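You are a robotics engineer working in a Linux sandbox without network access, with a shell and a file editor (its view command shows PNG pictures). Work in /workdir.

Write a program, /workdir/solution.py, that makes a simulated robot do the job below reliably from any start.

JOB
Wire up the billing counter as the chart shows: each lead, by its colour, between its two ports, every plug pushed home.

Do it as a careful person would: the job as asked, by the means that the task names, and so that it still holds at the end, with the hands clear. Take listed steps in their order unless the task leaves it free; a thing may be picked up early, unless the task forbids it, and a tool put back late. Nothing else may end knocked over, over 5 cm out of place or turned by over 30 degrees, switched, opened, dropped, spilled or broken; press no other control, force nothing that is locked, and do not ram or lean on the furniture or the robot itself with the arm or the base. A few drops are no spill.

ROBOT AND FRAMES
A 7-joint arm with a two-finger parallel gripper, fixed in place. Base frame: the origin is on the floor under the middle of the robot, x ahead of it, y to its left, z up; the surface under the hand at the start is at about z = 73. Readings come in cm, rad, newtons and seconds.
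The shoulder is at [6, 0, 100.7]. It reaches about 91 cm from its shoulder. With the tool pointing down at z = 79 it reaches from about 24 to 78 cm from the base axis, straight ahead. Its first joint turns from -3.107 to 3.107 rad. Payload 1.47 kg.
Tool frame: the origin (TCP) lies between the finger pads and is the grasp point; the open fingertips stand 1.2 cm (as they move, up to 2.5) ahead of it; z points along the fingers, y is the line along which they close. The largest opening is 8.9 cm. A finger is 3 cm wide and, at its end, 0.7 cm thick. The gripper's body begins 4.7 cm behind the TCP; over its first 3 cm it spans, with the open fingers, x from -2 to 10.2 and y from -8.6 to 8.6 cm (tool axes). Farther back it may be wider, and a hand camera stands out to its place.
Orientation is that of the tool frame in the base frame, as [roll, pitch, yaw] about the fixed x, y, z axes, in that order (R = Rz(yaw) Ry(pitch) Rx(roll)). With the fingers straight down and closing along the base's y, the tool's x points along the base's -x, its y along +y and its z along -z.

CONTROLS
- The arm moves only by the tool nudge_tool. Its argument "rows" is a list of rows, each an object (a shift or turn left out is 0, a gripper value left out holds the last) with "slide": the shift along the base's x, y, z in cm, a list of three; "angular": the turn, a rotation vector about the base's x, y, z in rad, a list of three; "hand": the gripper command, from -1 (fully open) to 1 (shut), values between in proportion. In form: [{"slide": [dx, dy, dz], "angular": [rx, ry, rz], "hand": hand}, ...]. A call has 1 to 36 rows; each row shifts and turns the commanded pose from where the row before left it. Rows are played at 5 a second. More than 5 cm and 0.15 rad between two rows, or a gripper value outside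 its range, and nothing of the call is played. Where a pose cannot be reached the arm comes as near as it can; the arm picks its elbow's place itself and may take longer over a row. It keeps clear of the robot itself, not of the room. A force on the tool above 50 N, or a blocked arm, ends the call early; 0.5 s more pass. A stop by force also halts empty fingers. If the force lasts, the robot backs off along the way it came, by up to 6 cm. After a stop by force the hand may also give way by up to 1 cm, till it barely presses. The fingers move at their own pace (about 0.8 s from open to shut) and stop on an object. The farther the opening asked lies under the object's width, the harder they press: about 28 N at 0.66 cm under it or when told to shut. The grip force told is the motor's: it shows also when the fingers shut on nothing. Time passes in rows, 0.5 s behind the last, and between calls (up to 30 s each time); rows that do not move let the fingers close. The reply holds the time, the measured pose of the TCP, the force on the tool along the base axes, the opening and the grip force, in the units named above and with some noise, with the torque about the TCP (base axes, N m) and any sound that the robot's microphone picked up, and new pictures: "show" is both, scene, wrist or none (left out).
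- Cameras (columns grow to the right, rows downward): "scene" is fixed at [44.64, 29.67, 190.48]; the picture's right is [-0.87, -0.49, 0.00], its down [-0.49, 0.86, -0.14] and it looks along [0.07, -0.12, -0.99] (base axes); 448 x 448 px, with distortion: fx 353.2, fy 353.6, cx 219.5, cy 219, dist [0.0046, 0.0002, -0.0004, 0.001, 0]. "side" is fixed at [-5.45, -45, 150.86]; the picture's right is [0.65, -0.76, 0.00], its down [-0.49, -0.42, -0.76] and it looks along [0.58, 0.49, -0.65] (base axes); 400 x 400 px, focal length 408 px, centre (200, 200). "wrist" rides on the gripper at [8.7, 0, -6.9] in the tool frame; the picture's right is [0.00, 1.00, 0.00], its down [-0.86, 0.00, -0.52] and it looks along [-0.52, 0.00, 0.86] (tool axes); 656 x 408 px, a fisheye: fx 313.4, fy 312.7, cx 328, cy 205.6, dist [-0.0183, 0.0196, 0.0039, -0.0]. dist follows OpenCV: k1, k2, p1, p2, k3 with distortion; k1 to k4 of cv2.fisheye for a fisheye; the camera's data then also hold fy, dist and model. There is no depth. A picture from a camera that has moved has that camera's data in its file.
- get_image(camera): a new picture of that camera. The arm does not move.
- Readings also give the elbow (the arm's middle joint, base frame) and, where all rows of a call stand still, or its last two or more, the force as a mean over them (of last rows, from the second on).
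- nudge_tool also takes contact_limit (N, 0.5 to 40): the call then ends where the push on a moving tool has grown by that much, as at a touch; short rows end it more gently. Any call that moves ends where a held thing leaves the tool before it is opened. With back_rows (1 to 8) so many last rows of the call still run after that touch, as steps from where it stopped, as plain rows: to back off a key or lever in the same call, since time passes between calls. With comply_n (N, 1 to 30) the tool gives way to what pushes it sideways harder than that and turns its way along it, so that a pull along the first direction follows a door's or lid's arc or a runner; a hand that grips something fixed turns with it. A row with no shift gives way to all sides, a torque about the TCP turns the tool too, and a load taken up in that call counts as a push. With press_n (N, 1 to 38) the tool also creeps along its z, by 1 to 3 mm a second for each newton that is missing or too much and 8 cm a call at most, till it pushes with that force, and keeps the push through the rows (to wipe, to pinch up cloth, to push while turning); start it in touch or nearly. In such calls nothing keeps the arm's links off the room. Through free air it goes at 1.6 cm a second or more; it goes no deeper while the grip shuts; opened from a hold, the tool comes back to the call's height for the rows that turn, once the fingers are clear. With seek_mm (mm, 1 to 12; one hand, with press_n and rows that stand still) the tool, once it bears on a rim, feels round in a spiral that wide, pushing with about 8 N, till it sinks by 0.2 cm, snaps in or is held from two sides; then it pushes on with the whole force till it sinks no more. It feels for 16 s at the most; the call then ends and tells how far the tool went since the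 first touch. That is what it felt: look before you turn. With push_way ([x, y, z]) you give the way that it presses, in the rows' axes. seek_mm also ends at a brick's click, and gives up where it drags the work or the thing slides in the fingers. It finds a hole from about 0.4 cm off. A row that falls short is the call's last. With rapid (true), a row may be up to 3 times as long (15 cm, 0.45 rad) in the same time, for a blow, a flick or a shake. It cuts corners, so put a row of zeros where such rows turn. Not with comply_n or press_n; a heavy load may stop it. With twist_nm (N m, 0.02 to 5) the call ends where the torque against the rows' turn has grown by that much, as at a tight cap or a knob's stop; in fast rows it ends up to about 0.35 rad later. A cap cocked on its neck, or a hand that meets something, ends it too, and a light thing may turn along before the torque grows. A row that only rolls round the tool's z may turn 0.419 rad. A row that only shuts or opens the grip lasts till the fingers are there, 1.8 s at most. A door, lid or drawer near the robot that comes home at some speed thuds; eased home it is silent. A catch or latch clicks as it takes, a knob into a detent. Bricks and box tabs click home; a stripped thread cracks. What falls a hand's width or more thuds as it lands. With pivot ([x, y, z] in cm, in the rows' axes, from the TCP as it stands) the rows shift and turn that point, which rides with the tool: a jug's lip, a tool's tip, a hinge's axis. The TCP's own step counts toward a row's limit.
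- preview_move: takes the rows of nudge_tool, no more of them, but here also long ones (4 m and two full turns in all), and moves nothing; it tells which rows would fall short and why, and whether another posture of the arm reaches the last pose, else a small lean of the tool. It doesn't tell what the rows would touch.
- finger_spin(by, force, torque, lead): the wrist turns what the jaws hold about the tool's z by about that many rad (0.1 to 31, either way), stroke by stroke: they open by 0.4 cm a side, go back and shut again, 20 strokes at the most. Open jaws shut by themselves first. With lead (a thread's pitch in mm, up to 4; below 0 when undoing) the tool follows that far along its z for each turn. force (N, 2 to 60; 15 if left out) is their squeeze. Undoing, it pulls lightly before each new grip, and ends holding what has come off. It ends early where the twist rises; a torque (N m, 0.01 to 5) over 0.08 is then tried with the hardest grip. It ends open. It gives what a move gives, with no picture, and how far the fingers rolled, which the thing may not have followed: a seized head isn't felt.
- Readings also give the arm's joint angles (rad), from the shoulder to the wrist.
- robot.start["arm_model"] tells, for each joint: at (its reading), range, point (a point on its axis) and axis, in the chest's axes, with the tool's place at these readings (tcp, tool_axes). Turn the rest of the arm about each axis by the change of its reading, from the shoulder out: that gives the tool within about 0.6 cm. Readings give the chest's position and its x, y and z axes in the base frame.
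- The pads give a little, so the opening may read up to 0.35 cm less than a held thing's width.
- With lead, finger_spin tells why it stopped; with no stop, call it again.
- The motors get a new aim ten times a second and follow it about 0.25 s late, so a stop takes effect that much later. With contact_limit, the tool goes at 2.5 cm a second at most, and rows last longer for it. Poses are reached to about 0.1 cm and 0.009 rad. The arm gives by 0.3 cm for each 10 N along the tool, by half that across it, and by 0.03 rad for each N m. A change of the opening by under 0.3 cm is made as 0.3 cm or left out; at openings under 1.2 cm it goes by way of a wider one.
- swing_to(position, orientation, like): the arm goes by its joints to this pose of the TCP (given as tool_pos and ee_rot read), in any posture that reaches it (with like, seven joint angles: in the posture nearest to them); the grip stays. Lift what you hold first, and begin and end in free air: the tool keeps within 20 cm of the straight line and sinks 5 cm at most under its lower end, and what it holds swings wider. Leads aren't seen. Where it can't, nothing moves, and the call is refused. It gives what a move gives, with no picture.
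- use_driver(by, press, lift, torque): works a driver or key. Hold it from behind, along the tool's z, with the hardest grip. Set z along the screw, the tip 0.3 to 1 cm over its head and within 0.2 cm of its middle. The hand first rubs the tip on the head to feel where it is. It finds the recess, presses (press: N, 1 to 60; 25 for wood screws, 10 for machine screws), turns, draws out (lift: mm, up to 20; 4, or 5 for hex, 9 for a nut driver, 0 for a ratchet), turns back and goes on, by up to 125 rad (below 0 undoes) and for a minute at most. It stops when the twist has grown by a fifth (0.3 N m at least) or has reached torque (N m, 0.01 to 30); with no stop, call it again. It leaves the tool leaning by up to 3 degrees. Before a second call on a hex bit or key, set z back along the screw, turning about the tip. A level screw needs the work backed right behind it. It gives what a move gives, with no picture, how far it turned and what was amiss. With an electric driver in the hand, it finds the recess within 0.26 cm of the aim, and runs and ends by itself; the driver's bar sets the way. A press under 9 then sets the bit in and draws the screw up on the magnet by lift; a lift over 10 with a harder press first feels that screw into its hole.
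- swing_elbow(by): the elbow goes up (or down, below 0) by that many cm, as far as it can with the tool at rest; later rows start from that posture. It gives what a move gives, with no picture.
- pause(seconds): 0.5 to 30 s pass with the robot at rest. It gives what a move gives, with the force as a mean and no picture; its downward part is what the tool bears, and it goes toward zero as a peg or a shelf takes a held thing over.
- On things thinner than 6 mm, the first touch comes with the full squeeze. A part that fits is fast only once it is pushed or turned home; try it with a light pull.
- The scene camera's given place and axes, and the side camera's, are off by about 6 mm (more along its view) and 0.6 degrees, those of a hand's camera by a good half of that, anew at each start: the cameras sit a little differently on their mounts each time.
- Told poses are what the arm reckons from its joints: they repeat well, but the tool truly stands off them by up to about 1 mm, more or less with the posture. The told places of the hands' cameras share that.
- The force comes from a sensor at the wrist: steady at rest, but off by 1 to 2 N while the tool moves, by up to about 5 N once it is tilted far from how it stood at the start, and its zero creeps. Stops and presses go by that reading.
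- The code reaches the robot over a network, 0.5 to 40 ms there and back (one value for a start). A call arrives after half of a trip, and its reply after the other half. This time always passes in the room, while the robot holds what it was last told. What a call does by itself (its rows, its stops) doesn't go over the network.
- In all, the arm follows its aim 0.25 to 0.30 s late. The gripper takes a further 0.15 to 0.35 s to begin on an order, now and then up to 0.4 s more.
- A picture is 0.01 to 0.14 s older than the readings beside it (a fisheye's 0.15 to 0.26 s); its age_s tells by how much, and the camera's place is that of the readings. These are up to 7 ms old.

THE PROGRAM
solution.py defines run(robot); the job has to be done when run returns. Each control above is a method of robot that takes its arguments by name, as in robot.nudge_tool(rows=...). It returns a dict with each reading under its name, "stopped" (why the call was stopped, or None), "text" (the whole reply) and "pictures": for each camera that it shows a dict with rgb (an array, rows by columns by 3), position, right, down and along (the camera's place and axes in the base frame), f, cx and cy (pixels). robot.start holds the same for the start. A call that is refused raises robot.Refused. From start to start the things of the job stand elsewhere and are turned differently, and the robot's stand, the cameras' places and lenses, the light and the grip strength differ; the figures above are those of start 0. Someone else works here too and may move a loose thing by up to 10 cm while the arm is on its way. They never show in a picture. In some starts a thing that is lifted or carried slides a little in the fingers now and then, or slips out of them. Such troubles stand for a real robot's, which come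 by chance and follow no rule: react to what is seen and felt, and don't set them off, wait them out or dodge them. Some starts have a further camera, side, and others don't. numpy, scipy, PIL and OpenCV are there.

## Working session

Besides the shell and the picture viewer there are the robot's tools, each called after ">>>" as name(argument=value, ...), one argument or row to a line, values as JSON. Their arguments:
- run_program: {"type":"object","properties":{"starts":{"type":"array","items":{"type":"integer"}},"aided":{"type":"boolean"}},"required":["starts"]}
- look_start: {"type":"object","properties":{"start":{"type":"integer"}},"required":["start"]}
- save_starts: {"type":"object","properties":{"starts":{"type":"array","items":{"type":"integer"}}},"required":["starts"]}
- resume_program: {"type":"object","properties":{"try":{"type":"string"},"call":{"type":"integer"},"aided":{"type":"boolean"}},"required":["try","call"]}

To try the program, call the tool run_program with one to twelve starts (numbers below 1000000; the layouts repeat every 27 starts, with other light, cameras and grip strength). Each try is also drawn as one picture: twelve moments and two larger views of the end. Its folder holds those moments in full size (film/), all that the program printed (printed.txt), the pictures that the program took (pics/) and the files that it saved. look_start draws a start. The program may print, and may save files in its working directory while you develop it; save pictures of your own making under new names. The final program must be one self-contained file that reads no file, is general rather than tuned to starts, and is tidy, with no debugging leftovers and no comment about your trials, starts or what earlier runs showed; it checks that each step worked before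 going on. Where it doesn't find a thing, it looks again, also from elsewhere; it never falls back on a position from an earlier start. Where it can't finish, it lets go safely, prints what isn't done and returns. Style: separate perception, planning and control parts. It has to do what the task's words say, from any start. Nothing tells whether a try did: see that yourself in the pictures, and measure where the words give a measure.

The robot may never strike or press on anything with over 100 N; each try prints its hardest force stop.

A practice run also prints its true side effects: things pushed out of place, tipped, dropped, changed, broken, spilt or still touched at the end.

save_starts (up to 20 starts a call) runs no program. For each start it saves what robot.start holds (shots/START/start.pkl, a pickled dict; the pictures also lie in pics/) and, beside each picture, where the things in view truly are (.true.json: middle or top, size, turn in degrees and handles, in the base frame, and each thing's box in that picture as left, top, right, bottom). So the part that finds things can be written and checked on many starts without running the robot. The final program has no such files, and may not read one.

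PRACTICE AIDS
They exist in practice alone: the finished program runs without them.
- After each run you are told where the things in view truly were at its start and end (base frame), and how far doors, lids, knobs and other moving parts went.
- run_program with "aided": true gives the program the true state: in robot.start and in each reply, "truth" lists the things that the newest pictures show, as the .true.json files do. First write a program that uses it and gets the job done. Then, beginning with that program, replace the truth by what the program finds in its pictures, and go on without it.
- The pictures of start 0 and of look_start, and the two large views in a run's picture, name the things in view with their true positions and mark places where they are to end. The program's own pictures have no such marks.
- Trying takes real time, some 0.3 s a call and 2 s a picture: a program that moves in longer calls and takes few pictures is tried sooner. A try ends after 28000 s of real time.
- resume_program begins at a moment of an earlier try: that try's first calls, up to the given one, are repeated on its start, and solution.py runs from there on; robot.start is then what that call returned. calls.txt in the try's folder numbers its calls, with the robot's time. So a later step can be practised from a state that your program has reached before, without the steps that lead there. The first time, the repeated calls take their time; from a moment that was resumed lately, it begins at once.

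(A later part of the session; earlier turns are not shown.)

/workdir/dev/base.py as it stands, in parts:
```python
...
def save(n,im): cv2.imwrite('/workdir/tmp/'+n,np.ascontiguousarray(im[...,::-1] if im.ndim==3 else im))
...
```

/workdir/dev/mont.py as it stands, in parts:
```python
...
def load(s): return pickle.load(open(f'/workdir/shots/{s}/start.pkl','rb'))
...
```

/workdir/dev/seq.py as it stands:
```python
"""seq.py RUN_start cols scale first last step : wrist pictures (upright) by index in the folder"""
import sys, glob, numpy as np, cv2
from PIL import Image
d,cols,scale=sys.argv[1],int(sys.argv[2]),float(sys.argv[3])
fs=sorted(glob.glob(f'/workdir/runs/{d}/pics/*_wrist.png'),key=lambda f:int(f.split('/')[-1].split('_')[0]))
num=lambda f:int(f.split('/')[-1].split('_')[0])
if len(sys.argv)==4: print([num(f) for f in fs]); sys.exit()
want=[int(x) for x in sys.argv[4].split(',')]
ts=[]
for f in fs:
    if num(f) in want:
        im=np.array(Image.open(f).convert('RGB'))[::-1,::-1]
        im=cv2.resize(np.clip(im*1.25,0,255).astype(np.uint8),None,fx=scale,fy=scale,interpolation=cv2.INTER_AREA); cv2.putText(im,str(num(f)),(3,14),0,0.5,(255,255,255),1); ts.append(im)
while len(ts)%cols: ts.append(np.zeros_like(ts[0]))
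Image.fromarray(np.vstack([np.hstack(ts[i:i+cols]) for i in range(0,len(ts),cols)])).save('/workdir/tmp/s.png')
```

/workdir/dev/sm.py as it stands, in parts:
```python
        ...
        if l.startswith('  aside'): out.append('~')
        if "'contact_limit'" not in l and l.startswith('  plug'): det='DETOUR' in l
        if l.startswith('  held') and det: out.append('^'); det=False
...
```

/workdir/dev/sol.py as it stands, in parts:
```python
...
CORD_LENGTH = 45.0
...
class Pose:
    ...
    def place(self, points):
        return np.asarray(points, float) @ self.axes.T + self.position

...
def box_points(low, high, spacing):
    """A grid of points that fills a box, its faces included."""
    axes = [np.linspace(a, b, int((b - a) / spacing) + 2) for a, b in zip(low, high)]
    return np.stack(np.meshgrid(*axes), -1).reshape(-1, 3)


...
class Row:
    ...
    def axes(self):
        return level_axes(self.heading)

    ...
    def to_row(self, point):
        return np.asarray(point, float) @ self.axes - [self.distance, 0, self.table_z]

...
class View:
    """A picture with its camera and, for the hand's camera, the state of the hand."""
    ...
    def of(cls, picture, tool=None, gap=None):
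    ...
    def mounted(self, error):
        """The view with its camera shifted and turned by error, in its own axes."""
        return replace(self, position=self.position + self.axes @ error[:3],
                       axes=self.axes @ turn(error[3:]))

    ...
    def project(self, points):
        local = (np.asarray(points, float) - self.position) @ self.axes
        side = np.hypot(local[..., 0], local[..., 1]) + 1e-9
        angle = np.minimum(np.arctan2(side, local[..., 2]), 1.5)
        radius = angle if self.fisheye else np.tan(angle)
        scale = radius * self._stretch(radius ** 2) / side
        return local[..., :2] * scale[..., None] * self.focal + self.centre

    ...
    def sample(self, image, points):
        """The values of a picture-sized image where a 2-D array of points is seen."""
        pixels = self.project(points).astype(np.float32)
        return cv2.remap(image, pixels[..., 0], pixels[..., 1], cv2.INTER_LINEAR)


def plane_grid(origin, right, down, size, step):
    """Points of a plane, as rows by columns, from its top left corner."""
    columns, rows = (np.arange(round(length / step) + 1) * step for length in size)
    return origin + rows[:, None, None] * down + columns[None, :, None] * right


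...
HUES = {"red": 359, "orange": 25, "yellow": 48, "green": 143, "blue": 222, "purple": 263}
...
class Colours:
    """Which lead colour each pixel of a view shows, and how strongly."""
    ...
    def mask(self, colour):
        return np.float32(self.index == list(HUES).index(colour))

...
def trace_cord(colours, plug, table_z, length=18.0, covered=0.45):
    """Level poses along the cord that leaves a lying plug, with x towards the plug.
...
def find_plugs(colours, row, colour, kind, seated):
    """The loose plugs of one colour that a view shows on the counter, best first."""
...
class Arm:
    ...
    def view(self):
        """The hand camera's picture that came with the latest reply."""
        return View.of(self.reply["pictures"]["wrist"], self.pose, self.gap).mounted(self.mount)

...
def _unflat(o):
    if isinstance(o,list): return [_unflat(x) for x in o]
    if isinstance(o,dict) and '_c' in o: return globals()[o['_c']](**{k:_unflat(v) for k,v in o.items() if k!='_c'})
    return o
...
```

```bash
cd /workdir; n=$(grep -n 'pop' runs/044_start92/log.txt | head -1 | cut -d: -f1); sed -n "$((n-22)),$((n+22))p" runs/044_start92/log.txt | sed "s/'contact_limit'/cl/; s/q\[[^]]*\]//; s/'push_way'[^]]*\]//; s/'pivot'[^]]*\]//; s/  */ /g" | cut -c1-210
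```

```text
 play 8 {cl: 5.0} t539.7 p[ 47.65 -20.21 76.13] F[ 0.8 -0.5 -0.4] g2.19 
 play 2 {} t540.7 p[ 47.67 -20.22 76.09] F[ 0.5 -0.5 -0.5] g2.19 
 play 1 {} t541.9 p[ 47.68 -20.22 76.09] F[ 0.7 -0.5 -0.4] g1.4 
 play 2 {cl: 6.0} t543.2 p[ 47.64 -20.21 78.07] F[ 0.4 -0.4 -0.8] g1.4 
 play 5 {cl: 6.0} t547.7 p[ 47.07 -20.2 87.26] F[ 0.4 -0.2 -0.6] g1.4 
 play 9 {cl: 6.0} t555.4 p[47.05 -2.45 87.23] F[ 0.6 -0.4 -0.9] g1.4 
 play 2 {cl: 6.0} t557.2 p[49.94 -2.39 85.85] F[ 0.5 -0.3 -0.8] g1.4 
 play 4 {cl: 10, 'show': 'wrist'} t558.6 p[49.83 -2.44 85.74] F[ 0.5 -0.3 -0.5] g1.4 
 held [-0.05 -0.07] drop -0.20 pitch -0.05 fit 0.83 port [0.01 0.01] 0.81 k 35
 play 5 {cl: 8} t560.4 p[52.29 -2.35 85.78] F[ 0.5 -0.4 -0.6] g1.4 
 play 8 {'press_n': 10.0, , 'comply_n': 2, } t562.6 p[53.55 -2.34 85.9 ] F[-9.9 0.2 2.9] g1.4 
 out [ 0.04 -0.03 -0.12] [-9.9 0.2 2.9] 
 out [ 0.04 -0.03 -0.12] [-9.9 0.2 2.9] 
 play 8 {'press_n': 20.0, , 'comply_n': 2, } t564.8 p[53.65 -2.37 85.94] F[-21. 0.4 2.8] g1.4 
 out [-0.03 -0.02 -0.14] [-21. 0.4 2.8] 
 play 8 {'press_n': 26.0, , 'comply_n': 2, } t567.0 p[53.66 -2.36 85.91] F[-26.1 0.1 1.7] g1.4 
 out [-0.06 -0.01 -0.13] [-26.1 0.1 1.7] 
 play 8 {'press_n': 32.0, , 'comply_n': 2, } t569.2 p[53.77 -2.35 85.89] F[-30.3 -0.8 -0.1] g1.4 
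 out [-0.17 -0.02 -0.11] [-30.3 -0.8 -0.1] 
 play 8 {'press_n': 38.0, , 'comply_n': 2, } t571.4 p[53.92 -2.35 85.84] F[-37.9 -0.7 2.3] g1.4 
 out [-0.35 -0.02 -0.07] [-37.9 -0.7 2.3] 
 play 8 {'press_n': 1.0, , 'comply_n': 2, } t573.5 p[53.71 -2.3 85.43] F[-7.5 0.8 -5. ] g1.4 ['heard: snap']
 play 5 {} t575.3 p[52.16 -2.34 85.62] F[ 0.4 -0.3 -0.5] g1.4 ['heard: pop']
 play 5 {cl: 10, 'show': 'wrist'} t578.4 p[49.82 -2.32 85.75] F[ 0.4 -0.2 -0.7] g1.4 
 held [-0.01 -0.19] drop -0.50 pitch -0.13 fit 0.85 port [0.02 0.02] 0.82 k 36
 play 5 {cl: 8} t580.1 p[51.99 -2.36 85.77] F[ 0.3 -0.4 -0.8] g1.4 
 play 8 {'press_n': 10.0, , 'comply_n': 2, } t582.3 p[53.66 -2.4 85.76] F[-3. -0.4 -5.7] g1.4 
 out [-0.37 0.03 0.01] [-3. -0.4 -5.7] 
 play 8 {'press_n': 14, , 'seek_mm': 4} t585.5 p[53.94 -2.35 85.68] F[-7.8 -1.2 1.1] g1.4 stopped in row 8: the force on the tool passed its limit at 62 N (the ['heard: snap', 'stops so far: 1, the hardest at 6
 out [-0.62 -0.01 0.11] [-7.8 -1.2 1.1] SNAP
 out [-0.62 -0.01 0.11] [-7.8 -1.2 1.1] SNAP
 play 8 {'press_n': 1.0, , 'comply_n': 2, } t587.6 p[53.91 -2.36 85.61] F[-25.6 -3.5 16. ] g1.4 ['stops so far: 1, the hardest at 62 N']
 play 1 {} t590.2 p[53.88 -2.5 85.66] F[-1.9 -1.6 -0.9] g2.35 ['stops so far: 1, the hardest at 62 N']
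 play 3 {cl: 5.0} t591.9 p[53.03 -2.27 87.49] F[ 0.2 -0.3 -0.5] g2.4 ['stops so far: 1, the hardest at 62 N']
 play 1 {cl: 5.0} t592.7 p[52.56 -2.46 87.76] F[ 0.5 -0.3 -0.4] g2.4 ['stops so far: 1, the hardest at 62 N']
 play 1 {cl: 5.0} t593.8 p[52.55 -2.48 89.02] F[ 0.2 -0.2 -0.6] g2.4 ['stops so far: 1, the hardest at 62 N']
 play 2 {cl: 5.0} t595.2 p[51.01 -2.48 90.58] F[ 0.3 -0.2 -0.4] g8.88 ['stops so far: 1, the hardest at 62 N']
 play 4 {'show': 'wrist'} t596.6 p[50.99 -2.47 90.54] F[ 0.2 -0.1 -0.4] g8.88 ['stops so far: 1, the hardest at 62 N']
 seated -0.04 0.87 red 0.0 k 37
socket orange 2 try 1 596.6
 play 4 {cl: 5.0} t602.4 p[39.96 -2.43 96.99] F[0.1 0.2 0.3] g8.88 ['stops so far: 1, the hardest at 62 N']
 swing t604.8 p[ 40.02 -23.15 97.05] F[0. 0.1 0. ] g8.88 ['stops so far: 1, the hardest at 62 N']
 play 4 {'show': 'wrist'} t606.1 p[ 40.02 -23.15 97.04] F[0.1 0.2 0.3] g8.88 ['stops so far: 1, the hardest at 62 N']
 plug [-20.38 -19.74] 0.05 0.93 cord 11 -> 2 direct cost 3.4 at -1.4 w1.8 o2.7 side -1 tilt 0.25 k 38
 plug [-20.38 -19.74] 0.05 0.93 cord 11 -> -23 direct cost 3.1 at -1.4 w1.8 o2.7 side -1 tilt 0.25 k 39
```

```bash
cd /workdir; n=$(grep -n 'into its port' runs/044_start87/log.txt | head -1 | cut -d: -f1); sed -n "$((n-60)),$((n))p" runs/044_start87/log.txt | sed "s/'contact_limit'/cl/; s/q\[[^]]*\]//; s/'push_way'[^]]*\]//; s/'pivot'[^]]*\]//; s/  */ /g" | cut -c1-170 | tail -56; python3 dev/sm.py 042
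```

```text
 plug [-12.77 -28.42] 0.88 0.91 cord 36 -> -7 direct cost 5.0 at -0.6 w1.4 o3.0 side -1 tilt 0.25 DETOUR1.2 k 42
 play 1 {cl: 5.0} t607.5 p[ 40.02 -18.46 97.06] F[ 0.2 -0.2 0.2] g3.48 
 play 7 {cl: 5.0} t614.3 p[ 47.82 -29.25 88.94] F[-0.6 0.1 0.6] g3.48 
 play 5 {cl: 5.0, 'show': 'wrist'} t618.3 p[ 47.75 -29.28 81.99] F[-0.7 -0.2 0.8] g3.48 
 plug [-12.75 -28.36] 0.87 0.93 cord 36 -> -7 direct cost 5.5 at -0.6 w1.4 o3.0 side -1 tilt 0.25 DETOUR-6.0 k 43
 play 2 {cl: 5.0} t621.2 p[ 44.55 -33.45 81.97] F[-0.7 -0.2 0.5] g1.16 
 play 1 {cl: 10} t623.0 p[ 44.52 -33.45 78.91] F[-0.9 -0.1 0.8] g1.16 
 play 5 {cl: 6} t624.7 p[ 44.47 -33.45 75.92] F[-0.6 0.1 0.8] g1.16 
 play 1 {} t626.1 p[ 44.48 -33.44 75.92] F[-0.8 -0.1 0.8] g2.96 
 play 11 {cl: 5.0} t628.8 p[ 47.86 -29.12 76.06] F[-1. -0.9 0.5] g3.0 
 play 2 {} t629.8 p[ 47.76 -29.25 76.06] F[-1. -0.3 0.5] g2.96 
 play 2 {} t630.7 p[ 47.83 -29.18 76.02] F[-1.2 -0.8 2.8] g2.96 
 play 2 {} t631.7 p[ 47.82 -29.2 76.01] F[-1.1 -0.4 3.4] g2.96 
 play 1 {} t633.2 p[ 47.79 -29.14 76.02] F[-1.8 0.8 4.2] g1.44 
 play 2 {cl: 6.0} t634.6 p[ 47.88 -29.17 77.94] F[-0.7 -0.2 0.3] g1.44 
 play 5 {cl: 6.0} t638.9 p[ 47.86 -29.24 87.25] F[-0.8 -0.3 0.1] g1.44 
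 play 12 {cl: 6.0} t648.4 p[52.16 -7.28 87.19] F[-0.3 -1.1 0.3] g1.44 
 play 2 {cl: 6.0} t650.2 p[54.95 -7.24 85.77] F[-0.4 -0.3 0.3] g1.44 
 play 4 {cl: 10, 'show': 'wrist'} t651.6 p[55.01 -7.35 85.74] F[-0.5 -0.5 0.3] g1.44 
 held [-0.09 0.96] drop 0.83 pitch -0.05 fit 0.59 port [0.01 0.05] 0.35 k 44
 play 5 {cl: 8} t653.1 p[55.79 -7.3 85.17] F[-4.3 -0.1 1.2] g1.44 stopped in row 4: the force on the tool changed by as much as was aske ["stopped in row 4: the force on 
 play 8 {'press_n': 10.0, , 'comply_n': 2, } t655.3 p[55.73 -7.24 84.82] F[-8.8 0.2 -0.6] g1.44 
 out [ 2.83 0.03 -0.12] [-8.8 0.2 -0.6] 
 out [ 0.79 0.03 -0.11] [-8.8 0.2 -0.6] 
 play 8 {'press_n': 1.0, , 'comply_n': 2, } t657.5 p[55.69 -7.3 85.14] F[-1. -0.7 0.5] g1.44 
 play 5 {} t659.0 p[53.94 -7.33 85.12] F[ 0. -0.4 0.6] g1.44 
 play 4 {cl: 10, 'show': 'wrist'} t660.6 p[52.81 -7.11 84.69] F[-0.3 -0.5 0.7] g1.44 
 held [ 0.14 -0.54] drop -0.23 pitch 0.13 fit 0.54 port [-0.01 -0.05] 0.66 k 45
 play 5 {cl: 8} t662.4 p[55.16 -7.38 84.65] F[-0.7 -0.5 0.5] g1.44 
 play 8 {'press_n': 10.0, , 'comply_n': 2, } t664.5 p[55.78 -7.34 84.37] F[-9.2 0.4 -0.1] g1.44 
 out [ 0.75 -0.03 0.37] [-9.2 0.4 -0.1] 
 play 8 {'press_n': 14, , 'seek_mm': 4} t681.3 p[56.33 -7.61 84.5 ] F[-6.9 1.5 -0.4] g1.44 
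 out [0.2 0.15 0.21] [-6.9 1.5 -0.4] 
 play 8 {'press_n': 20.0, , 'comply_n': 2, } t683.4 p[56.51 -7.38 84.04] F[-19.3 2.7 -0.4] g1.44 
 out [0.01 0.09 0.68] [-19.3 2.7 -0.4] 
 out [0.01 0.09 0.68] [-19.3 2.7 -0.4] 
 play 8 {'press_n': 1.0, , 'comply_n': 2, } t685.6 p[56.32 -7.4 84.2 ] F[-1.8 1.3 -2.4] g1.44 
 play 5 {} t687.1 p[54.61 -7.53 84.45] F[-0.3 -0.5 0.8] g1.44 
 play 4 {cl: 10, 'show': 'wrist'} t689.0 p[52.88 -7.38 84.73] F[-0.2 -0.5 0.7] g1.44 
 held [ 0. -0.79] drop -0.21 pitch 0.24 fit 0.67 port [ 0.01 -0.04] 0.63 k 46
 play 7 {cl: 8} t691.1 p[55.8 -7.36 86.21] F[ 0.1 -0.5 0. ] g1.44 
 play 8 {'press_n': 10.0, , 'comply_n': 2, } t693.3 p[57.08 -7.37 86.08] F[-11.2 -0.7 4. ] g1.4 
 out [0.05 0.02 0.16] [-11.2 -0.7 4. ] 
 play 8 {'press_n': 14, , 'seek_mm': 7} t710.0 p[57.4 -7.41 86.38] F[-10.1 2.8 -0.9] g1.4 
 out [-0.24 -0. -0.12] [-10.1 2.8 -0.9] 
 play 8 {'press_n': 20.0, , 'comply_n': 2, } t712.2 p[57.36 -7.42 86.33] F[-21.6 1.3 2.5] g1.4 
 out [-0.27 0.04 -0.13] [-21.6 1.3 2.5] 
 play 8 {'press_n': 26.0, , 'comply_n': 2, } t714.4 p[57.46 -7.34 86.27] F[-25.6 1. 1.7] g1.4 
 out [-0.48 0.03 -0.18] [-25.6 1. 1.7] 
 play 8 {'press_n': 32.0, , 'comply_n': 2, } t716.5 p[57.9 -7.32 86.39] F[-30.4 1.5 1.6] g1.4 
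 out [-0.79 -0.02 -0.17] [-30.4 1.5 1.6] 
 play 8 {'press_n': 38.0, , 'comply_n': 2, } t718.7 p[59.16 -7.26 86.49] F[-32.4 1.6 4. ] g1.4 
 out [-2.11 0.03 -0.33] [-32.4 1.6 4. ] 
 play 8 {'press_n': 1.0, , 'comply_n': 2, } t720.8 p[58.82 -7.42 86.27] F[-3.1 -1.9 -3.4] g1.4 
 play 5 {} t723.2 p[57.14 -7.39 86.49] F[-0.5 -0.8 0.4] g1.4 
TROUBLE the red plug did not go into its port
75 S15/12 pu.25+ pu.21+ RE~ gr.s28+ gr.19+ or.20+ or.20+ re.22+ re^.19+ BL~ ye.19+ ye.20+ bl.13+ bl~ bl.27+ ch [-0.10 0.05 f0.87]
76 S16/12 gr.24+ gr.18+ re.19+ re.19+ or.18+ or.21+ BL~ pu.25+ pu.19+ ye.21+ ye.19+ bl.21+ bl~{pull [2. 2. 1.]}!(caught on something) bl.27+ ch [-0.04 0.08 f0.89]
77 S15/11S30/12 pu.25+ pu.17+ bl.18+ bl.17+ ye.20+ ye~ ye.19+ re.25+ re.19+ gr.18+ gr.24+ or.22+ or.21+ ch [-0.07 0.06 f0.88]
78 S15/12 BL~ pu.19+ pu.25+ RE~ gr.19+ gr.22+ RE~ BL~ ye.18+ ye.21+ bl~!(down on something) bl~ bl~ or.25+ or.24+ re.22+ re~{pull [4. 0. 1.]}!(caught on something) re^.20+ bl~ bl~ bl~ bl~ bl~ bl~ bl~ bl~ bl^.20+ bl~ bl~ bl~ bl.%s1s1+ ch [-0.07 0.09 f0.86]
79 S16/12 bl.25+ bl^.19+ pu.24+ pu.18+ ye.17+ ye.20+ RE~ gr^.19+ gr.24+ or.18+ or.21+ re.25+ re.25+ ch [-0.05 0.02 f0.88]
80 S16/12 YE~ bl.12+ bl.12+ pu.25+ pu.25+ ye.22+ ye.21+ or.16+ or.19+ RE~ gr.25+ gr.26+ re.20+ re^.17+ ch [-0.10 0.02 f0.87]
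81 S15/12 gr.24+ gr.22+ ye.22+ ye.21+ bl.20+ bl.18+ pu.19+ pu.21+ OR~ re.20+ re.22+ or.24+ or.21+ ch [-0.04 0.09 f0.86]
82 S14/11S28/12 pu.17+ pu.24+ RE~ gr.25+ gr.19+ or.19+ or.24+ re^.24+ re.27+ BL~ BL~ ye.19+ ye~ ye.21+ bl.21+ bl^.19+ ch [-0.05 0.08 f0.84]
83 S15/12 gr.18+ gr~ gr.20+ OR~ re.20+ re.18+ or!(of the fingers) or.20+ or.%37+ BL~ pu.21+ pu.17+ ye.18+ ye.20+ bl.25+ bl.24+ ch [-0.11 0.01 f0.86]
84 S16/10S31/11S47/12 ye%26+ ye.18+ PU~ bl.25+ bl.24+ pu.27+ pu.25+ RE~ gr~ gr%31+ gr%25+ RE~ or.24+ or.27+ re.20+ re.29+ ch [-0.08 0.13 f0.87]
85 S16/12 pu.27+ pu.24+ ye.22+ ye.21+ bl.18+ bl.19+ RE~ gr.28+ gr.18+ or.18+ or.12+ re.17+ re~ re.20+ ch [-0.10 0.07 f0.89]
86 S16/12 BL~ RE~ gr.22+ gr.20+ OR~ re.24+ re.19+ or.11+ or~ or.31+ pu.23+ pu.23+ BL~ ye.21+ ye~ ye.21+ bl.18+ bl.17+ ch [-0.06 0.06 f0.84]
```

```bash
cd /workdir; n=$(grep -n '^def trace_cord' src/2_perception.py | cut -d: -f1); sed -n "$((n-45)),\$p" src/2_perception.py; cat dev/tail_x.py; cat dev/kv.py | head -40
```

```text
    def shown(self, plug):
        """How much of the colour shows within the plug's outline; a small plug in full view gives about 1."""
        return float(self.cover[self.distance_to(plug) < 0].sum()) / self.body_pixels

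    def agreement(self, plug):
        """1 if the colour fills the plug's outline and nothing around it."""
        distance = self.distance_to(plug)
        near = distance < 0.25 * math.sqrt(self.body_pixels)
        model = np.clip(0.5 - distance / 2, 0, 1)
        return float(1 - np.abs(model - self.cover)[near].sum() / max(model.sum(), self.body_pixels))


def fit_plug(windows, plug, freedom):
    """The pose near a plug's that best matches the windows.

    freedom tells how far the plug may be expected to be shifted along, and turned about, its own axes.
    """
    freedom = np.array(freedom, float)
    free = freedom > 0

    def moved(values):
        change = np.zeros(6)
        change[free] = values * freedom[free]
        return replace(plug, pose=plug.pose.then(Pose(change[:3], turn(change[3:]))))

    def misfit(values):
        return np.concatenate([window.misfit(moved(values - 1)) for window in windows] + [0.7 * (values - 1)])

    best = moved(least_squares(misfit, np.ones(free.sum()), diff_step=0.01, loss="soft_l1", f_scale=0.4,
                               max_nfev=15, ftol=1e-4, xtol=1e-3).x - 1)
    return replace(best, fit=float(np.mean([window.agreement(best) for window in windows])))


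def lying(colour, kind, point, heading, table_z, on_side=False):
    height = table_z + (kind.width if on_side else kind.height) / 2
    axes = level_axes(heading, 0, on_side * math.pi / 2)
    return Plug(colour, kind, Pose(np.array([point[0], point[1], height]), axes))


def outline_pixels(view, plug, margin):
    mask = np.zeros(view.rgb.shape[:2], np.float32)
    return cv2.fillConvexPoly(mask, cv2.convexHull(np.round(view.project(plug.corners(margin))).astype(np.int32)), 1)


def trace_cord(colours, plug, table_z, length=18.0, covered=0.45):
    """Level poses along the cord that leaves a lying plug, with x towards the plug.

    covered is how much another colour counts, as the cord may run beneath it.
    """
    cover, step = colours.cover(plug.colour) + covered * colours.others(plug.colour), 0.5
    point, heading = plug.pose.place([-BODY_LENGTH / 2 - BOOT_LENGTH, 0, 0]), plug.heading
    poses = []
    while len(poses) * step < length:
        point[2] = max(point[2] - 0.04, table_z + CORD_RADIUS)
        headings = heading + np.linspace(-0.4, 0.4, 17)
        rays = point - np.array([ahead(each) for each in headings])[:, None] * np.linspace(0.3, 1.8, 9)[:, None]
        support = blur(colours.view.sample(cover, rays).mean(1), 1.5).ravel()
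        if support.max() < 0.35:
            break
        heading = headings[support.argmax()]
        point = point - step * ahead(heading)
        poses.append(Pose(point.copy(), level_axes(heading)))
    return poses


def cord_offset(colours, colour, spot):
    """The shift across a spot to where a view shows a cord of a colour, or None if there is none."""
    across = np.linspace(-1.0, 1.0, 21)
    strip = plane_grid(spot.place([-0.8, across[0], 0]), spot.axes[:, 0], spot.axes[:, 1], (1.6, 2.0), 0.1)
    support = blur(colours.view.sample(colours.cover(colour) * colours.open, strip).mean(1), 1.5).ravel()
    best = np.argmax(support - 0.15 * np.abs(across))
    return across[best] * spot.axes[:, 1] if support[best] > 0.35 else None


def fit_lying(colours, guess, table_z, trust=0.0):
    """The plug that lies near a guess, flat or on its side; trust is how sure it is to point the way of the guess."""
    window = Window(colours, guess)

    def fitted(heading, on_side=False):
        start = lying(guess.colour, guess.kind, guess.pose.position, heading, table_z, on_side)
        return fit_plug([window], start, (1, 1, 0, 0, 0, 0.5))

    def cost(plug):
        return window.cost(plug) - 0.05 * len(trace_cord(colours, plug, table_z, 3.0, covered=0.2))

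    plug, flipped = fitted(guess.heading), fitted(guess.heading + math.pi)
    if cost(flipped) + trust < cost(plug):
        plug = flipped
    if plug.fit < 0.82 and plug.kind.width - plug.kind.height > 0.4:
        standing = fitted(plug.heading, on_side=True)
        if standing.fit > plug.fit + 0.1:
            return standing
    return plug


def find_plugs(colours, row, colour, kind, seated):
    """The loose plugs of one colour that a view shows on the counter, best first."""
    view, step = colours.view, 0.1
    corner = row.to_base([0.5, row.to_row(view.position)[1] + 45.0, 0.8])
    grid = plane_grid(corner, -leftward(row.heading), -ahead(row.heading), (90.0, 45.0), step)
    cover = colours.cover(colour) * colours.open
    uncovered = 1 - 0.7 * blur(view.sample(colours.others(colour), grid), 0.55 / step)
    for plug in seated:
        cover *= 1 - outline_pixels(view, plug, 0.3)
    plugs = []
    for _ in range(4):
        bulk = blur(view.sample(cover, grid), 0.55 / step) / uncovered
        if bulk.max() < 0.55:
            break
        point = grid[np.unravel_index(bulk.argmax(), bulk.shape)]
        guesses = [lying(colour, kind, point, heading, row.table_z) for heading in np.arange(16) * math.pi / 8]
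        guess = min(guesses, key=Window(colours, guesses[0]).cost)
        plug = fit_lying(colours, guess, row.table_z)
        cover *= (1 - outline_pixels(view, plug, 0.3)) * (1 - outline_pixels(view, guess, -0.2))
        if (plug.fit > 0.6 and Window(colours, plug).shown(plug) > 0.3
                and all(np.linalg.norm(plug.pose.position - other.pose.position) > 1.3 for other in plugs)):
            plugs.append(plug)
    return sorted(plugs, key=lambda plug: -plug.fit)


def own_pixels(colours, plug, cord):
    """1 where a view shows a plug and the traced part of its cord."""
    view = colours.view
    mask = outline_pixels(view, plug, 0.25)
    for spot in [plug.pose.shifted(-2.0 * plug.pose.axes[:, 0])] + cord:
        radius = 0.55 * view.focal[0] / np.linalg.norm(spot.position - view.position)
        cv2.circle(mask, np.round(view.project(spot.position)).astype(int).tolist(), round(radius), 1, -1)
    return mask * colours.mask(plug.colour)


def find_clutter(views, plug, cord, table_z):
    """Points over the counter near a plug that other plugs and cords take up.

    A point is taken if all the views that see it show the same colour there.  Where only one view
    sees it, its height can't be told, and what shows is taken to lie on the counter.
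    """
    points = box_points([-18, -10, 0.2], [6, 10, 8.0], CLUTTER_STEP)
    points = Pose(np.array([*plug.pose.position[:2], table_z]), level_axes(plug.heading)).place(points)
    bits, witnesses = np.full(len(points), 255, np.uint8), np.zeros(len(points), int)
    for colours in views:
        image = np.uint8(2.0 ** colours.index * (1 - own_pixels(colours, plug, cord)))  # one bit for each colour
        pixels = np.round(colours.view.project(points)).astype(int)
        columns, rows = np.clip(pixels, 0, np.array(image.shape[::-1]) - 1).T
        seen = colours.open[rows, columns] > 0
        bits, witnesses = np.where(seen, bits & image[rows, columns], bits), witnesses + seen
        points, bits, witnesses = points[bits > 0], bits[bits > 0], witnesses[bits > 0]
    return points[(witnesses > 1) | ((witnesses == 1) & (points[:, 2] < table_z + 0.7))]


def find_obstacles(colours, row, plug):
    """Points of the counter round a plug that a view does not show to be bare, but for the plug and its cord."""
    corner = row.to_base([-3.0, row.to_row(plug.pose.position)[1] + 25.0, 0.4])
    grid = plane_grid(corner, -leftward(row.heading), -ahead(row.heading), (50.0, 22.0), 0.2)
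    own = own_pixels(colours, plug, trace_cord(colours, plug, row.table_z))
    bare = colours.view.sample(((colours.index < 0) + own) * colours.open, grid)
    return grid[::2, ::2][cv2.erode(bare, np.ones((2, 2)))[::2, ::2] < 0.5]


def fit_held(colours, plug):
    """Where a plug sits between the fingers, in which it may have slid down or pitched."""
    return fit_plug([Window(colours, plug, gripped=True)], plug, (0, 0.1, 0.3, 0, 0.05, 0))


def fit_seated(colours, plug):
    """How far out of its port a plug seems to stand, and how well the view agrees that it is there."""
    found = fit_plug([Window(colours, plug)], plug, (0.5, 0.1, 0, 0, 0, 0.05))
    return -plug.pose.local(found.pose.position)[0], found.fit

def run(robot):
    job=load_state(robot,STATE)
    lead=next_lead(job.leads); lead.tries=0; lead.grasps=[]; n=len(lead.empty)
    while len(lead.empty)==n and lead.tries<6:
        lead.tries+=1; dbg("socket", lead.colour, len(lead.empty), "try", lead.tries, job.arm.reply["time_s"])
        job.attempt(job.connect,lead)
from surv import *
from t_plug import draw
# kv.py cols scale run:k ...   shows kept views
cols,sc=int(sys.argv[1]),float(sys.argv[2]); ims=[]
for a in sys.argv[3:]:
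    run,ks=a.split(':')
    for k in ks.split(','):
        if k.startswith('p'):
            f=glob.glob(f'/workdir/runs/{run}/pics/{int(k[1:]):03d}_*.png')[0]; im=gam(cv2.imread(f)[...,::-1]); im=cv2.resize(im,(int(656*sc),int(408*sc)),interpolation=cv2.INTER_CUBIC)
        else:
            f=glob.glob(f'/workdir/runs/{run}/k{int(k):03d}_*.pkl')[0]; o=kept(f); v=o[0]
            im=cv2.resize(gam(v.rgb),(int(656*sc),int(408*sc)),interpolation=cv2.INTER_CUBIC)
            for p in o[1:]:
                if isinstance(p,Plug): draw(im,v,p,sc)
                if isinstance(p,Grasp):
                    for lo,hi in finger_boxes(p.opening)[:2]:
                        q=v.project(p.tool.place([[lo[0],lo[1],hi[2]],[hi[0],lo[1],hi[2]],[hi[0],hi[1],hi[2]],[lo[0],hi[1],hi[2]]]))*sc
                        cv2.polylines(im,[np.int32(q)],True,(0,255,255) if p.direct else (255,0,255),1,cv2.LINE_AA)
        im=np.ascontiguousarray(im[::-1,::-1]); cv2.putText(im,f'{run} {k}',(5,15),0,0.5,(255,255,0),1); ims.append(im)
while len(ims)%cols: ims.append(ims[0]*0)
save('s.png',np.vstack([np.hstack(ims[i:i+cols]) for i in range(0,len(ims),cols)]))
```

```bash
cd /workdir; python3 dev/seq.py 043_start92 3 0.68 579,582,583,597,600,604,608,736,741,747,751,760
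```

```text
(no output)
```

View /workdir/tmp/s.png

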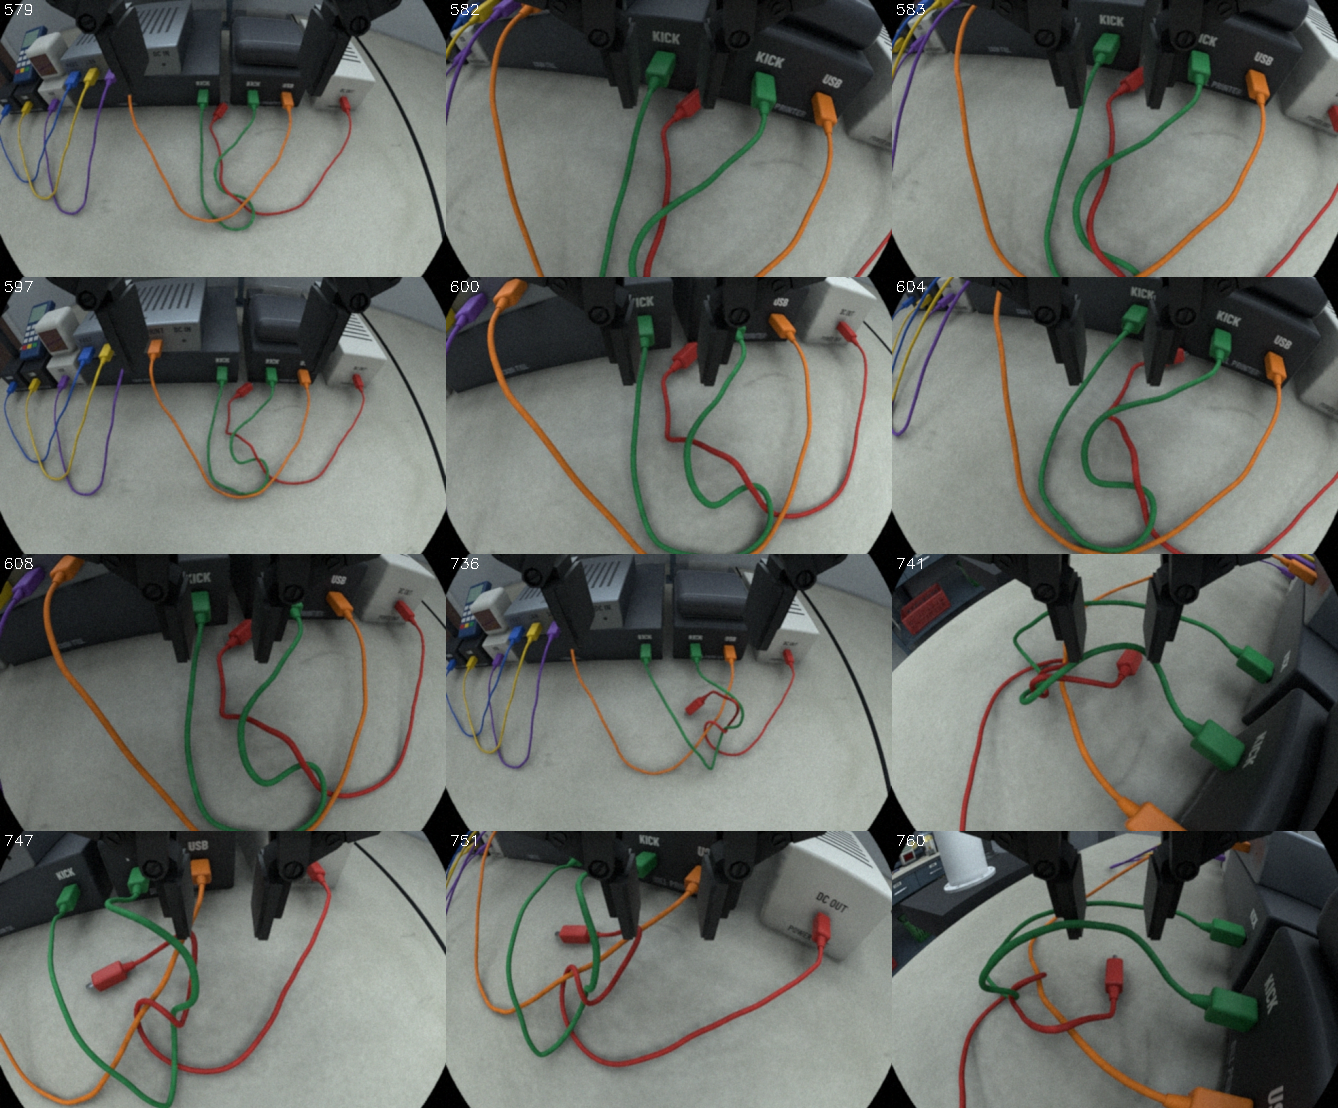

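```bash
cd /workdir; sed -n 1,30p dev/surv.py; cat dev/base.py | head -30; cat > dev/t_over.py <<'E'
from surv import *
import json
def view_of(f):
    j=json.load(open(f[:-4]+'.json')); j['rgb']=cv2.imread(f)[...,::-1].copy(); return View.of(j)
def lies_on(col,upper,lower):
    k=cv2.getStructuringElement(cv2.MORPH_ELLIPSE,(13,13))
    return cv2.morphologyEx(col.mask(lower),cv2.MORPH_CLOSE,k)*col.mask(upper)
for a in sys.argv[1:]:
    run,ks=a.split(':')
    for k in ks.split(','):
        f=glob.glob(f'/workdir/runs/{run}/pics/{int(k):03d}_wrist.png')[0]
        col=Colours(view_of(f))
        print(run,k,[(u,l,int(n)) for u in HUES for l in HUES if u!=l and (n:=lies_on(col,u,l).sum())>0])
E
cd dev; python3 t_over.py 044_start96:44,46,309,360,381 043_start92:42,47,74,98; cat ../runs/044_start96/pics/046_wrist.json
```

```text
import sys,glob,time,pickle; sys.path.insert(0,'/workdir/dev')
from sol import *; from base import loadpic,save,gam
np.set_printoptions(precision=3,suppress=True,linewidth=200)
def unflat(V): return [View(**dict(v,tool=Pose(**v['tool']))) for v in V]
def ld(d):
    v,e,r=pickle.load(open(d+'/survey.pkl','rb')); return unflat(v),unflat(e),Row(**r)
def ldc(d):
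    e,r,m,p=pickle.load(open(d+'/chart.pkl','rb')); return unflat(e),Row(**r),m,p
LOW=np.array([0,-10,-20,-52.75,-61.05,-67.05,-79.05]); UPP=-30.13-4.2*np.arange(5)
import numpy as np, cv2, math
from scipy.spatial.transform import Rotation as Rot
def unit(v):
    v=np.asarray(v,float); return v/np.linalg.norm(v)
def rpy(r): return Rot.from_euler('xyz',r).as_matrix()
def to_rpy(R): return Rot.from_matrix(R).as_euler('xyz')
def tool_R(heading,tilt=0.0):
    """fingers down, leaning forward by tilt; camera behind"""
    f=np.array([math.cos(heading),math.sin(heading),0]); up=np.array([0,0,1.]); l=np.cross(up,f)
    z=f*math.sin(tilt)-up*math.cos(tilt); return np.column_stack([np.cross(l,z),l,z])
class Arm:
    def __init__(s,start):
        m=start['arm_model']; s.at=np.array(m['at']); s.rng=np.array(m['range'])
        C=np.array(start['chest axes']).T; c=np.array(start['chest position'])
        s.pt=np.array(m['point'])@C.T+c; s.ax=np.array([unit(a) for a in m['axis']])@C.T
        s.tcp=C@np.array(m['tcp'])+c; s.R=Rot.from_matrix(C@np.array(m['tool_axes']).T).as_matrix()
    def fk(s,q):
        R=np.eye(3); t=np.zeros(3); P=[];A=[]
        for i in range(7):
            P.append(R@s.pt[i]+t); A.append(R@s.ax[i])
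            Ri=cv2.Rodrigues(s.ax[i]*(q[i]-s.at[i]))[0]
            t=R@(s.pt[i]-Ri@s.pt[i])+t; R=R@Ri
        return R@s.tcp+t,R@s.R,np.array(P),np.array(A)
    def ik(s,p,R,q0,w=None,it=60):
        q=np.array(q0,float)
        for k in range(it):
            t,Rt,P,A=s.fk(q)
            e=np.r_[(p-t)/30,cv2.Rodrigues(R@Rt.T)[0].ravel()]
            if np.linalg.norm(e)<1e-4: return q
            J=np.vstack([np.cross(A,t-P).T/30,A.T])
044_start96 44 [('red', 'orange', 12), ('red', 'purple', 26), ('orange', 'red', 10), ('yellow', 'blue', 55), ('green', 'blue', 43)]
044_start96 46 [('red', 'orange', 9), ('red', 'blue', 3), ('red', 'purple', 11), ('orange', 'red', 3), ('yellow', 'blue', 2), ('green', 'blue', 64), ('purple', 'blue', 20)]
044_start96 309 [('red', 'orange', 15), ('red', 'blue', 1), ('red', 'purple', 65), ('orange', 'red', 12), ('orange', 'yellow', 7), ('yellow', 'orange', 9), ('yellow', 'blue', 5), ('green', 'blue', 66), ('purple', 'blue', 16)]
044_start96 360 [('red', 'orange', 15), ('orange', 'red', 13), ('orange', 'yellow', 1), ('yellow', 'orange', 4), ('yellow', 'blue', 1), ('green', 'blue', 63), ('purple', 'blue', 5)]
044_start96 381 [('red', 'orange', 13), ('red', 'blue', 2), ('orange', 'red', 10), ('orange', 'yellow', 3), ('yellow', 'orange', 4), ('yellow', 'blue', 3), ('green', 'blue', 71), ('blue', 'purple', 2), ('purple', 'blue', 2)]
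043_start92 42 [('red', 'orange', 10), ('red', 'purple', 18), ('orange', 'red', 7), ('yellow', 'orange', 1), ('yellow', 'blue', 62), ('green', 'blue', 48), ('blue', 'purple', 2), ('purple', 'blue', 4)]
043_start92 47 [('red', 'orange', 132), ('orange', 'red', 106), ('green', 'blue', 51), ('blue', 'purple', 1), ('purple', 'blue', 3)]
043_start92 74 [('red', 'orange', 17), ('orange', 'red', 17), ('yellow', 'orange', 2), ('green', 'orange', 1), ('green', 'blue', 15), ('blue', 'purple', 2), ('purple', 'blue', 11)]
043_start92 98 [('red', 'orange', 8), ('red', 'purple', 9), ('orange', 'red', 25), ('yellow', 'blue', 34), ('green', 'blue', 39), ('purple', 'blue', 1)]
{"position": [11.48, 39.4, 103.92], "right": [-0.7061, 0.7082, 0.0036], "down": [0.6076, 0.6031, 0.5167], "along": [0.3638, 0.3671, -0.8561], "f": 313.4, "cx": 328.0, "cy": 205.6, "fy": 312.7, "dist": [-0.0183, 0.0196, 0.0039, -0.0], "model": "fisheye", "age_s": 0.229}
```

```bash
cd /workdir; cat > dev/t_over.py <<'E'
from surv import *
from sol import _unflat
import json
def view_of(f):
    j=json.load(open(f[:-4]+'.json')); j['rgb']=cv2.imread(f)[...,::-1].copy(); return View.of(j)
def shown_on(colours,plugs,table_z):
    counts=np.zeros(len(HUES))
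    for plug in plugs:
        cord=trace_cord(colours,plug,table_z,CORD_LENGTH/2)
        if cord:
            pts=np.array([spot.place(box_points([0,0,0],[0.4,0,0],0.11)[::1]) for spot in cord])
            counts+=[colours.view.sample(colours.mask(c),pts).mean(1).sum()*0.5 for c in HUES]
    return counts
ims=[]
for run in sys.argv[1:]:
    d=f'/workdir/runs/{run}'
    s=sorted(glob.glob(d+'/s*.pkl'),key=lambda f:float(f.split('/s')[-1][:-4]))[0]
    row,leads,mount,idle,start=pickle.load(open(s,'rb')); row,leads=_unflat(row),_unflat(leads)
    n=0
    for f in sorted(glob.glob(d+'/pics/*_wrist.png'))[10:]:
        v=view_of(f).mounted(mount)
        if not 30<row.to_row(v.position)[2]<32 or v.axes[2,2]>-0.85: continue
        n+=1
        col=Colours(v); out=[]
        for lead in leads:
            plugs=find_plugs(col,row,lead.colour,lead.kind,[])[:2]
            c=shown_on(col,plugs,row.table_z)
            out+=[f'{o[:2]}/{lead.colour[:2]}:{x:.1f}' for o,x in zip(HUES,c) if o!=lead.colour and x>0.05]
        print(run,f[-13:-10],*out)
        if n==3: break
E
cd dev; python3 t_over.py 044_start{96,92,87,88} 042_start{75,76,77,78,79,80,81,82,83,84,85,86}
```

```text
044_start96 041 re/gr:1.1 or/gr:0.6
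044_start96 044 ye/bl:0.8 re/gr:1.2 or/gr:0.7 ye/gr:0.1
044_start96 046 ye/bl:0.9 bl/ye:0.5 or/re:0.1 re/gr:3.6 or/gr:0.3
044_start92 038 bl/pu:2.3 or/re:0.1 ye/re:0.1 gr/re:0.3 re/gr:0.3 or/gr:0.3 ye/gr:0.1
044_start92 041 bl/pu:1.2 or/re:0.2 ye/re:0.1 gr/re:0.3 re/gr:0.4 or/gr:0.2 ye/gr:0.1
044_start92 043 bl/pu:0.9
044_start87 035 bl/pu:0.4 or/re:0.3 gr/re:0.2
044_start87 038 bl/pu:0.6 or/re:0.3 gr/re:0.2
044_start87 041 bl/pu:0.8 or/re:0.2 gr/re:0.2 re/gr:0.1 or/gr:0.2
044_start88 037
044_start88 040
044_start88 042
042_start75 040
042_start75 043
042_start75 045
042_start76 036
042_start76 039
042_start76 041
042_start77 069
042_start77 072
042_start77 074
042_start78 037 or/re:0.3 ye/re:0.1 gr/re:0.3
042_start78 040 ye/bl:0.5 or/re:0.3 ye/re:0.1 gr/re:0.2
042_start78 043 ye/bl:0.5 bl/ye:0.6 or/re:0.5 ye/re:0.1
042_start79 038
042_start79 041
042_start79 044
042_start80 036
042_start80 039 ye/bl:11.4
042_start80 042 ye/bl:0.8
042_start81 037 ye/bl:1.1 bl/pu:0.1 re/or:0.5
042_start81 040 ye/bl:1.4 bl/gr:0.6 pu/gr:1.1
042_start81 043 bl/gr:0.7 pu/gr:1.2
042_start82 064
042_start82 067
042_start82 069
042_start83 038 re/or:0.6 or/re:1.7
042_start83 041 re/or:0.8 or/re:2.2
042_start83 044 or/re:3.7
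042_start84 103 ye/bl:1.2 bl/ye:0.7
042_start84 105 ye/bl:1.8 bl/ye:0.9
042_start84 108
042_start85 038
042_start85 041
042_start85 044 gr/pu:3.1 bl/pu:0.7
042_start86 037 re/or:1.0 or/re:0.1
042_start86 040 re/or:1.1 or/re:1.8
042_start86 043 re/or:4.6
```

```bash
cd /workdir; python3 - <<'E'
from PIL import Image
import numpy as np
def crop(f,box):
    im=Image.open(f).convert('RGB').rotate(180).crop(box); return np.array(im.resize((im.width*4,im.height*4),Image.BICUBIC))
a=crop('runs/044_start96/pics/046_wrist.png',(200,200,330,380)); b=crop('runs/044_start96/pics/381_wrist.png',(260,200,390,380))
Image.fromarray(np.hstack([a,b])).save('tmp/s.png')
E
```

```text
(no output)
```

View /workdir/tmp/s.png

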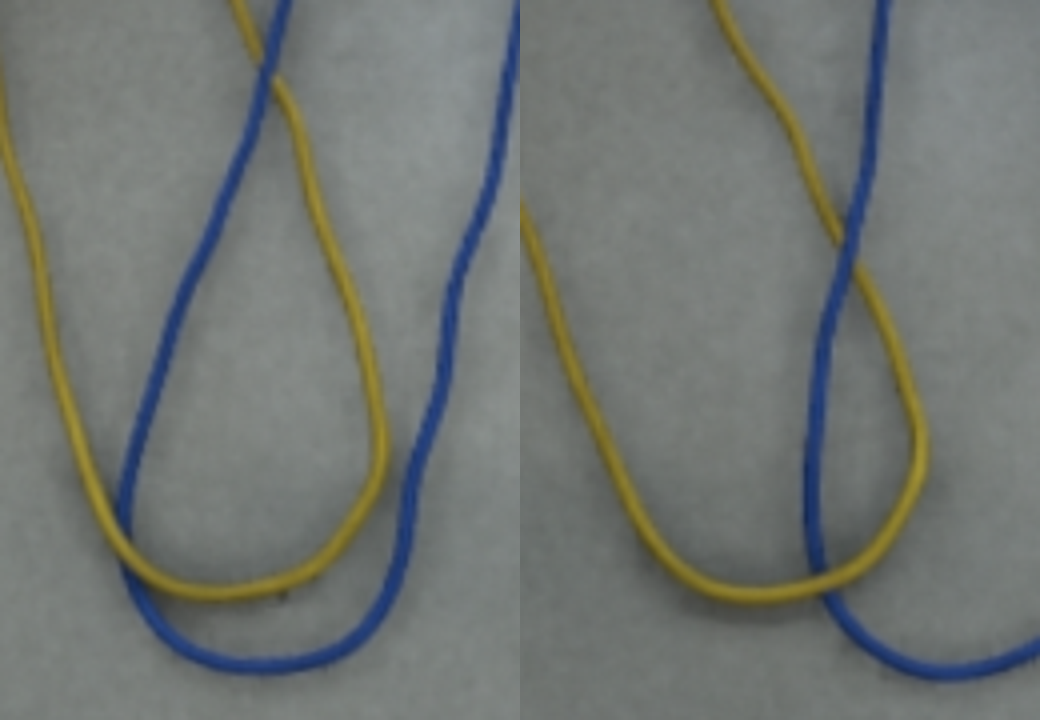

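```bash
cd /workdir; cat > dev/t_over.py <<'E'
from surv import *
from sol import _unflat
import json
def view_of(f):
    j=json.load(open(f[:-4]+'.json')); j['rgb']=cv2.imread(f)[...,::-1].copy(); return View.of(j)
def find_overpasses(colours, plug, table_z):
    """Where the cord of a lying plug runs under other cords: each point with the colour of the cord on top."""
    masks = {colour: colours.mask(colour) for colour in HUES}
    for spot in trace_cord(colours, plug, table_z, CORD_LENGTH / 2):
        patch = plane_grid(spot.place([-1.2, -1.2, 0]), spot.axes[:, 0], spot.axes[:, 1], (2.4, 2.4), 0.1)
        shown = {colour: colours.view.sample(mask, patch) for colour, mask in masks.items()}
        if shown.pop(plug.colour)[9:16, 9:16].max(0).min() < 0.5:
            colour = max(shown, key=lambda each: shown[each].sum())
            if shown[colour][9:16, 9:16].mean() > 0.2:
                yield spot.position, colour
ims=[]
for run in sys.argv[1:]:
    d=f'/workdir/runs/{run}'
    s=sorted(glob.glob(d+'/s*.pkl'),key=lambda f:float(f.split('/s')[-1][:-4]))[0]
    row,leads,mount,idle,start=pickle.load(open(s,'rb')); row,leads=_unflat(row),_unflat(leads)
    n=0
    for f in sorted(glob.glob(d+'/pics/*_wrist.png'))[10:]:
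        v=view_of(f).mounted(mount)
        if not 30<row.to_row(v.position)[2]<32 or v.axes[2,2]>-0.85: continue
        n+=1
        col=Colours(v); out=[]; im=gam(v.rgb).copy(); pts=[]
        for lead in leads:
            plugs=find_plugs(col,row,lead.colour,lead.kind,[])[:2]
            o=[x for p in plugs for x in find_overpasses(col,p,row.table_z)]
            for c in HUES:
                q=[p for p,cc in o if cc==c]
                if q:
                    p=max(q,key=lambda p:row.to_row(p)[0]); out.append(f'{c[:2]}/{lead.colour[:2]}:{row.to_row(p)[0]:.0f}'); pts.append((p,out[-1]))
        if out: print(run,f[-13:-10],*out)
        for p,t in pts:
            x,y=np.int32(v.project(p)); c=cv2.getRectSubPix(im,(40,40),(float(x),float(y)))[::-1,::-1]; c=cv2.resize(c,(120,120),interpolation=cv2.INTER_CUBIC)
            cv2.putText(c,run[-2:]+' '+t,(2,12),0,0.42,(0,0,0),1); ims.append(c)
        if n==3: break
while len(ims)%11: ims.append(ims[0]*0)
save('s.png',np.vstack([np.hstack(ims[i:i+11]) for i in range(0,len(ims),11)]))
E
cd dev; python3 t_over.py 044_start{96,92,87,88} 042_start{75,76,77,78,79,80,81,82,83,84,85,86}
```

```text
044_start96 041 re/gr:-19
044_start96 044 ye/bl:-27 re/gr:-20
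044_start96 046 ye/bl:-27 bl/ye:-14 re/gr:-32
044_start92 038 bl/pu:-26 gr/re:-27 re/gr:-18
044_start92 041 bl/pu:-25 gr/re:-27 re/gr:-19
044_start92 043 bl/pu:-25
044_start87 035 bl/pu:-30 gr/re:-26
044_start87 038 bl/pu:-30 gr/re:-26
044_start87 041 bl/pu:-30 gr/re:-26 re/gr:-15
042_start78 037 gr/re:-29
042_start78 040 ye/bl:-25 gr/re:-28
042_start78 043 ye/bl:-25 bl/ye:-15
042_start80 039 ye/bl:-18
042_start80 042 ye/bl:-18
042_start81 037 ye/bl:-21 re/or:6
042_start81 040 ye/bl:-21 pu/gr:-16
042_start81 043 pu/gr:-16
042_start83 038 re/or:-31 or/re:-28
042_start83 041 re/or:-31 or/re:-28
042_start83 044 or/re:-28
042_start84 103 ye/bl:-13 bl/ye:-20
042_start84 105 ye/bl:-13 bl/ye:-20
042_start85 044 gr/pu:-26
042_start86 037 re/or:-21
042_start86 040 re/or:-21 or/re:-17
042_start86 043 re/or:-13
```

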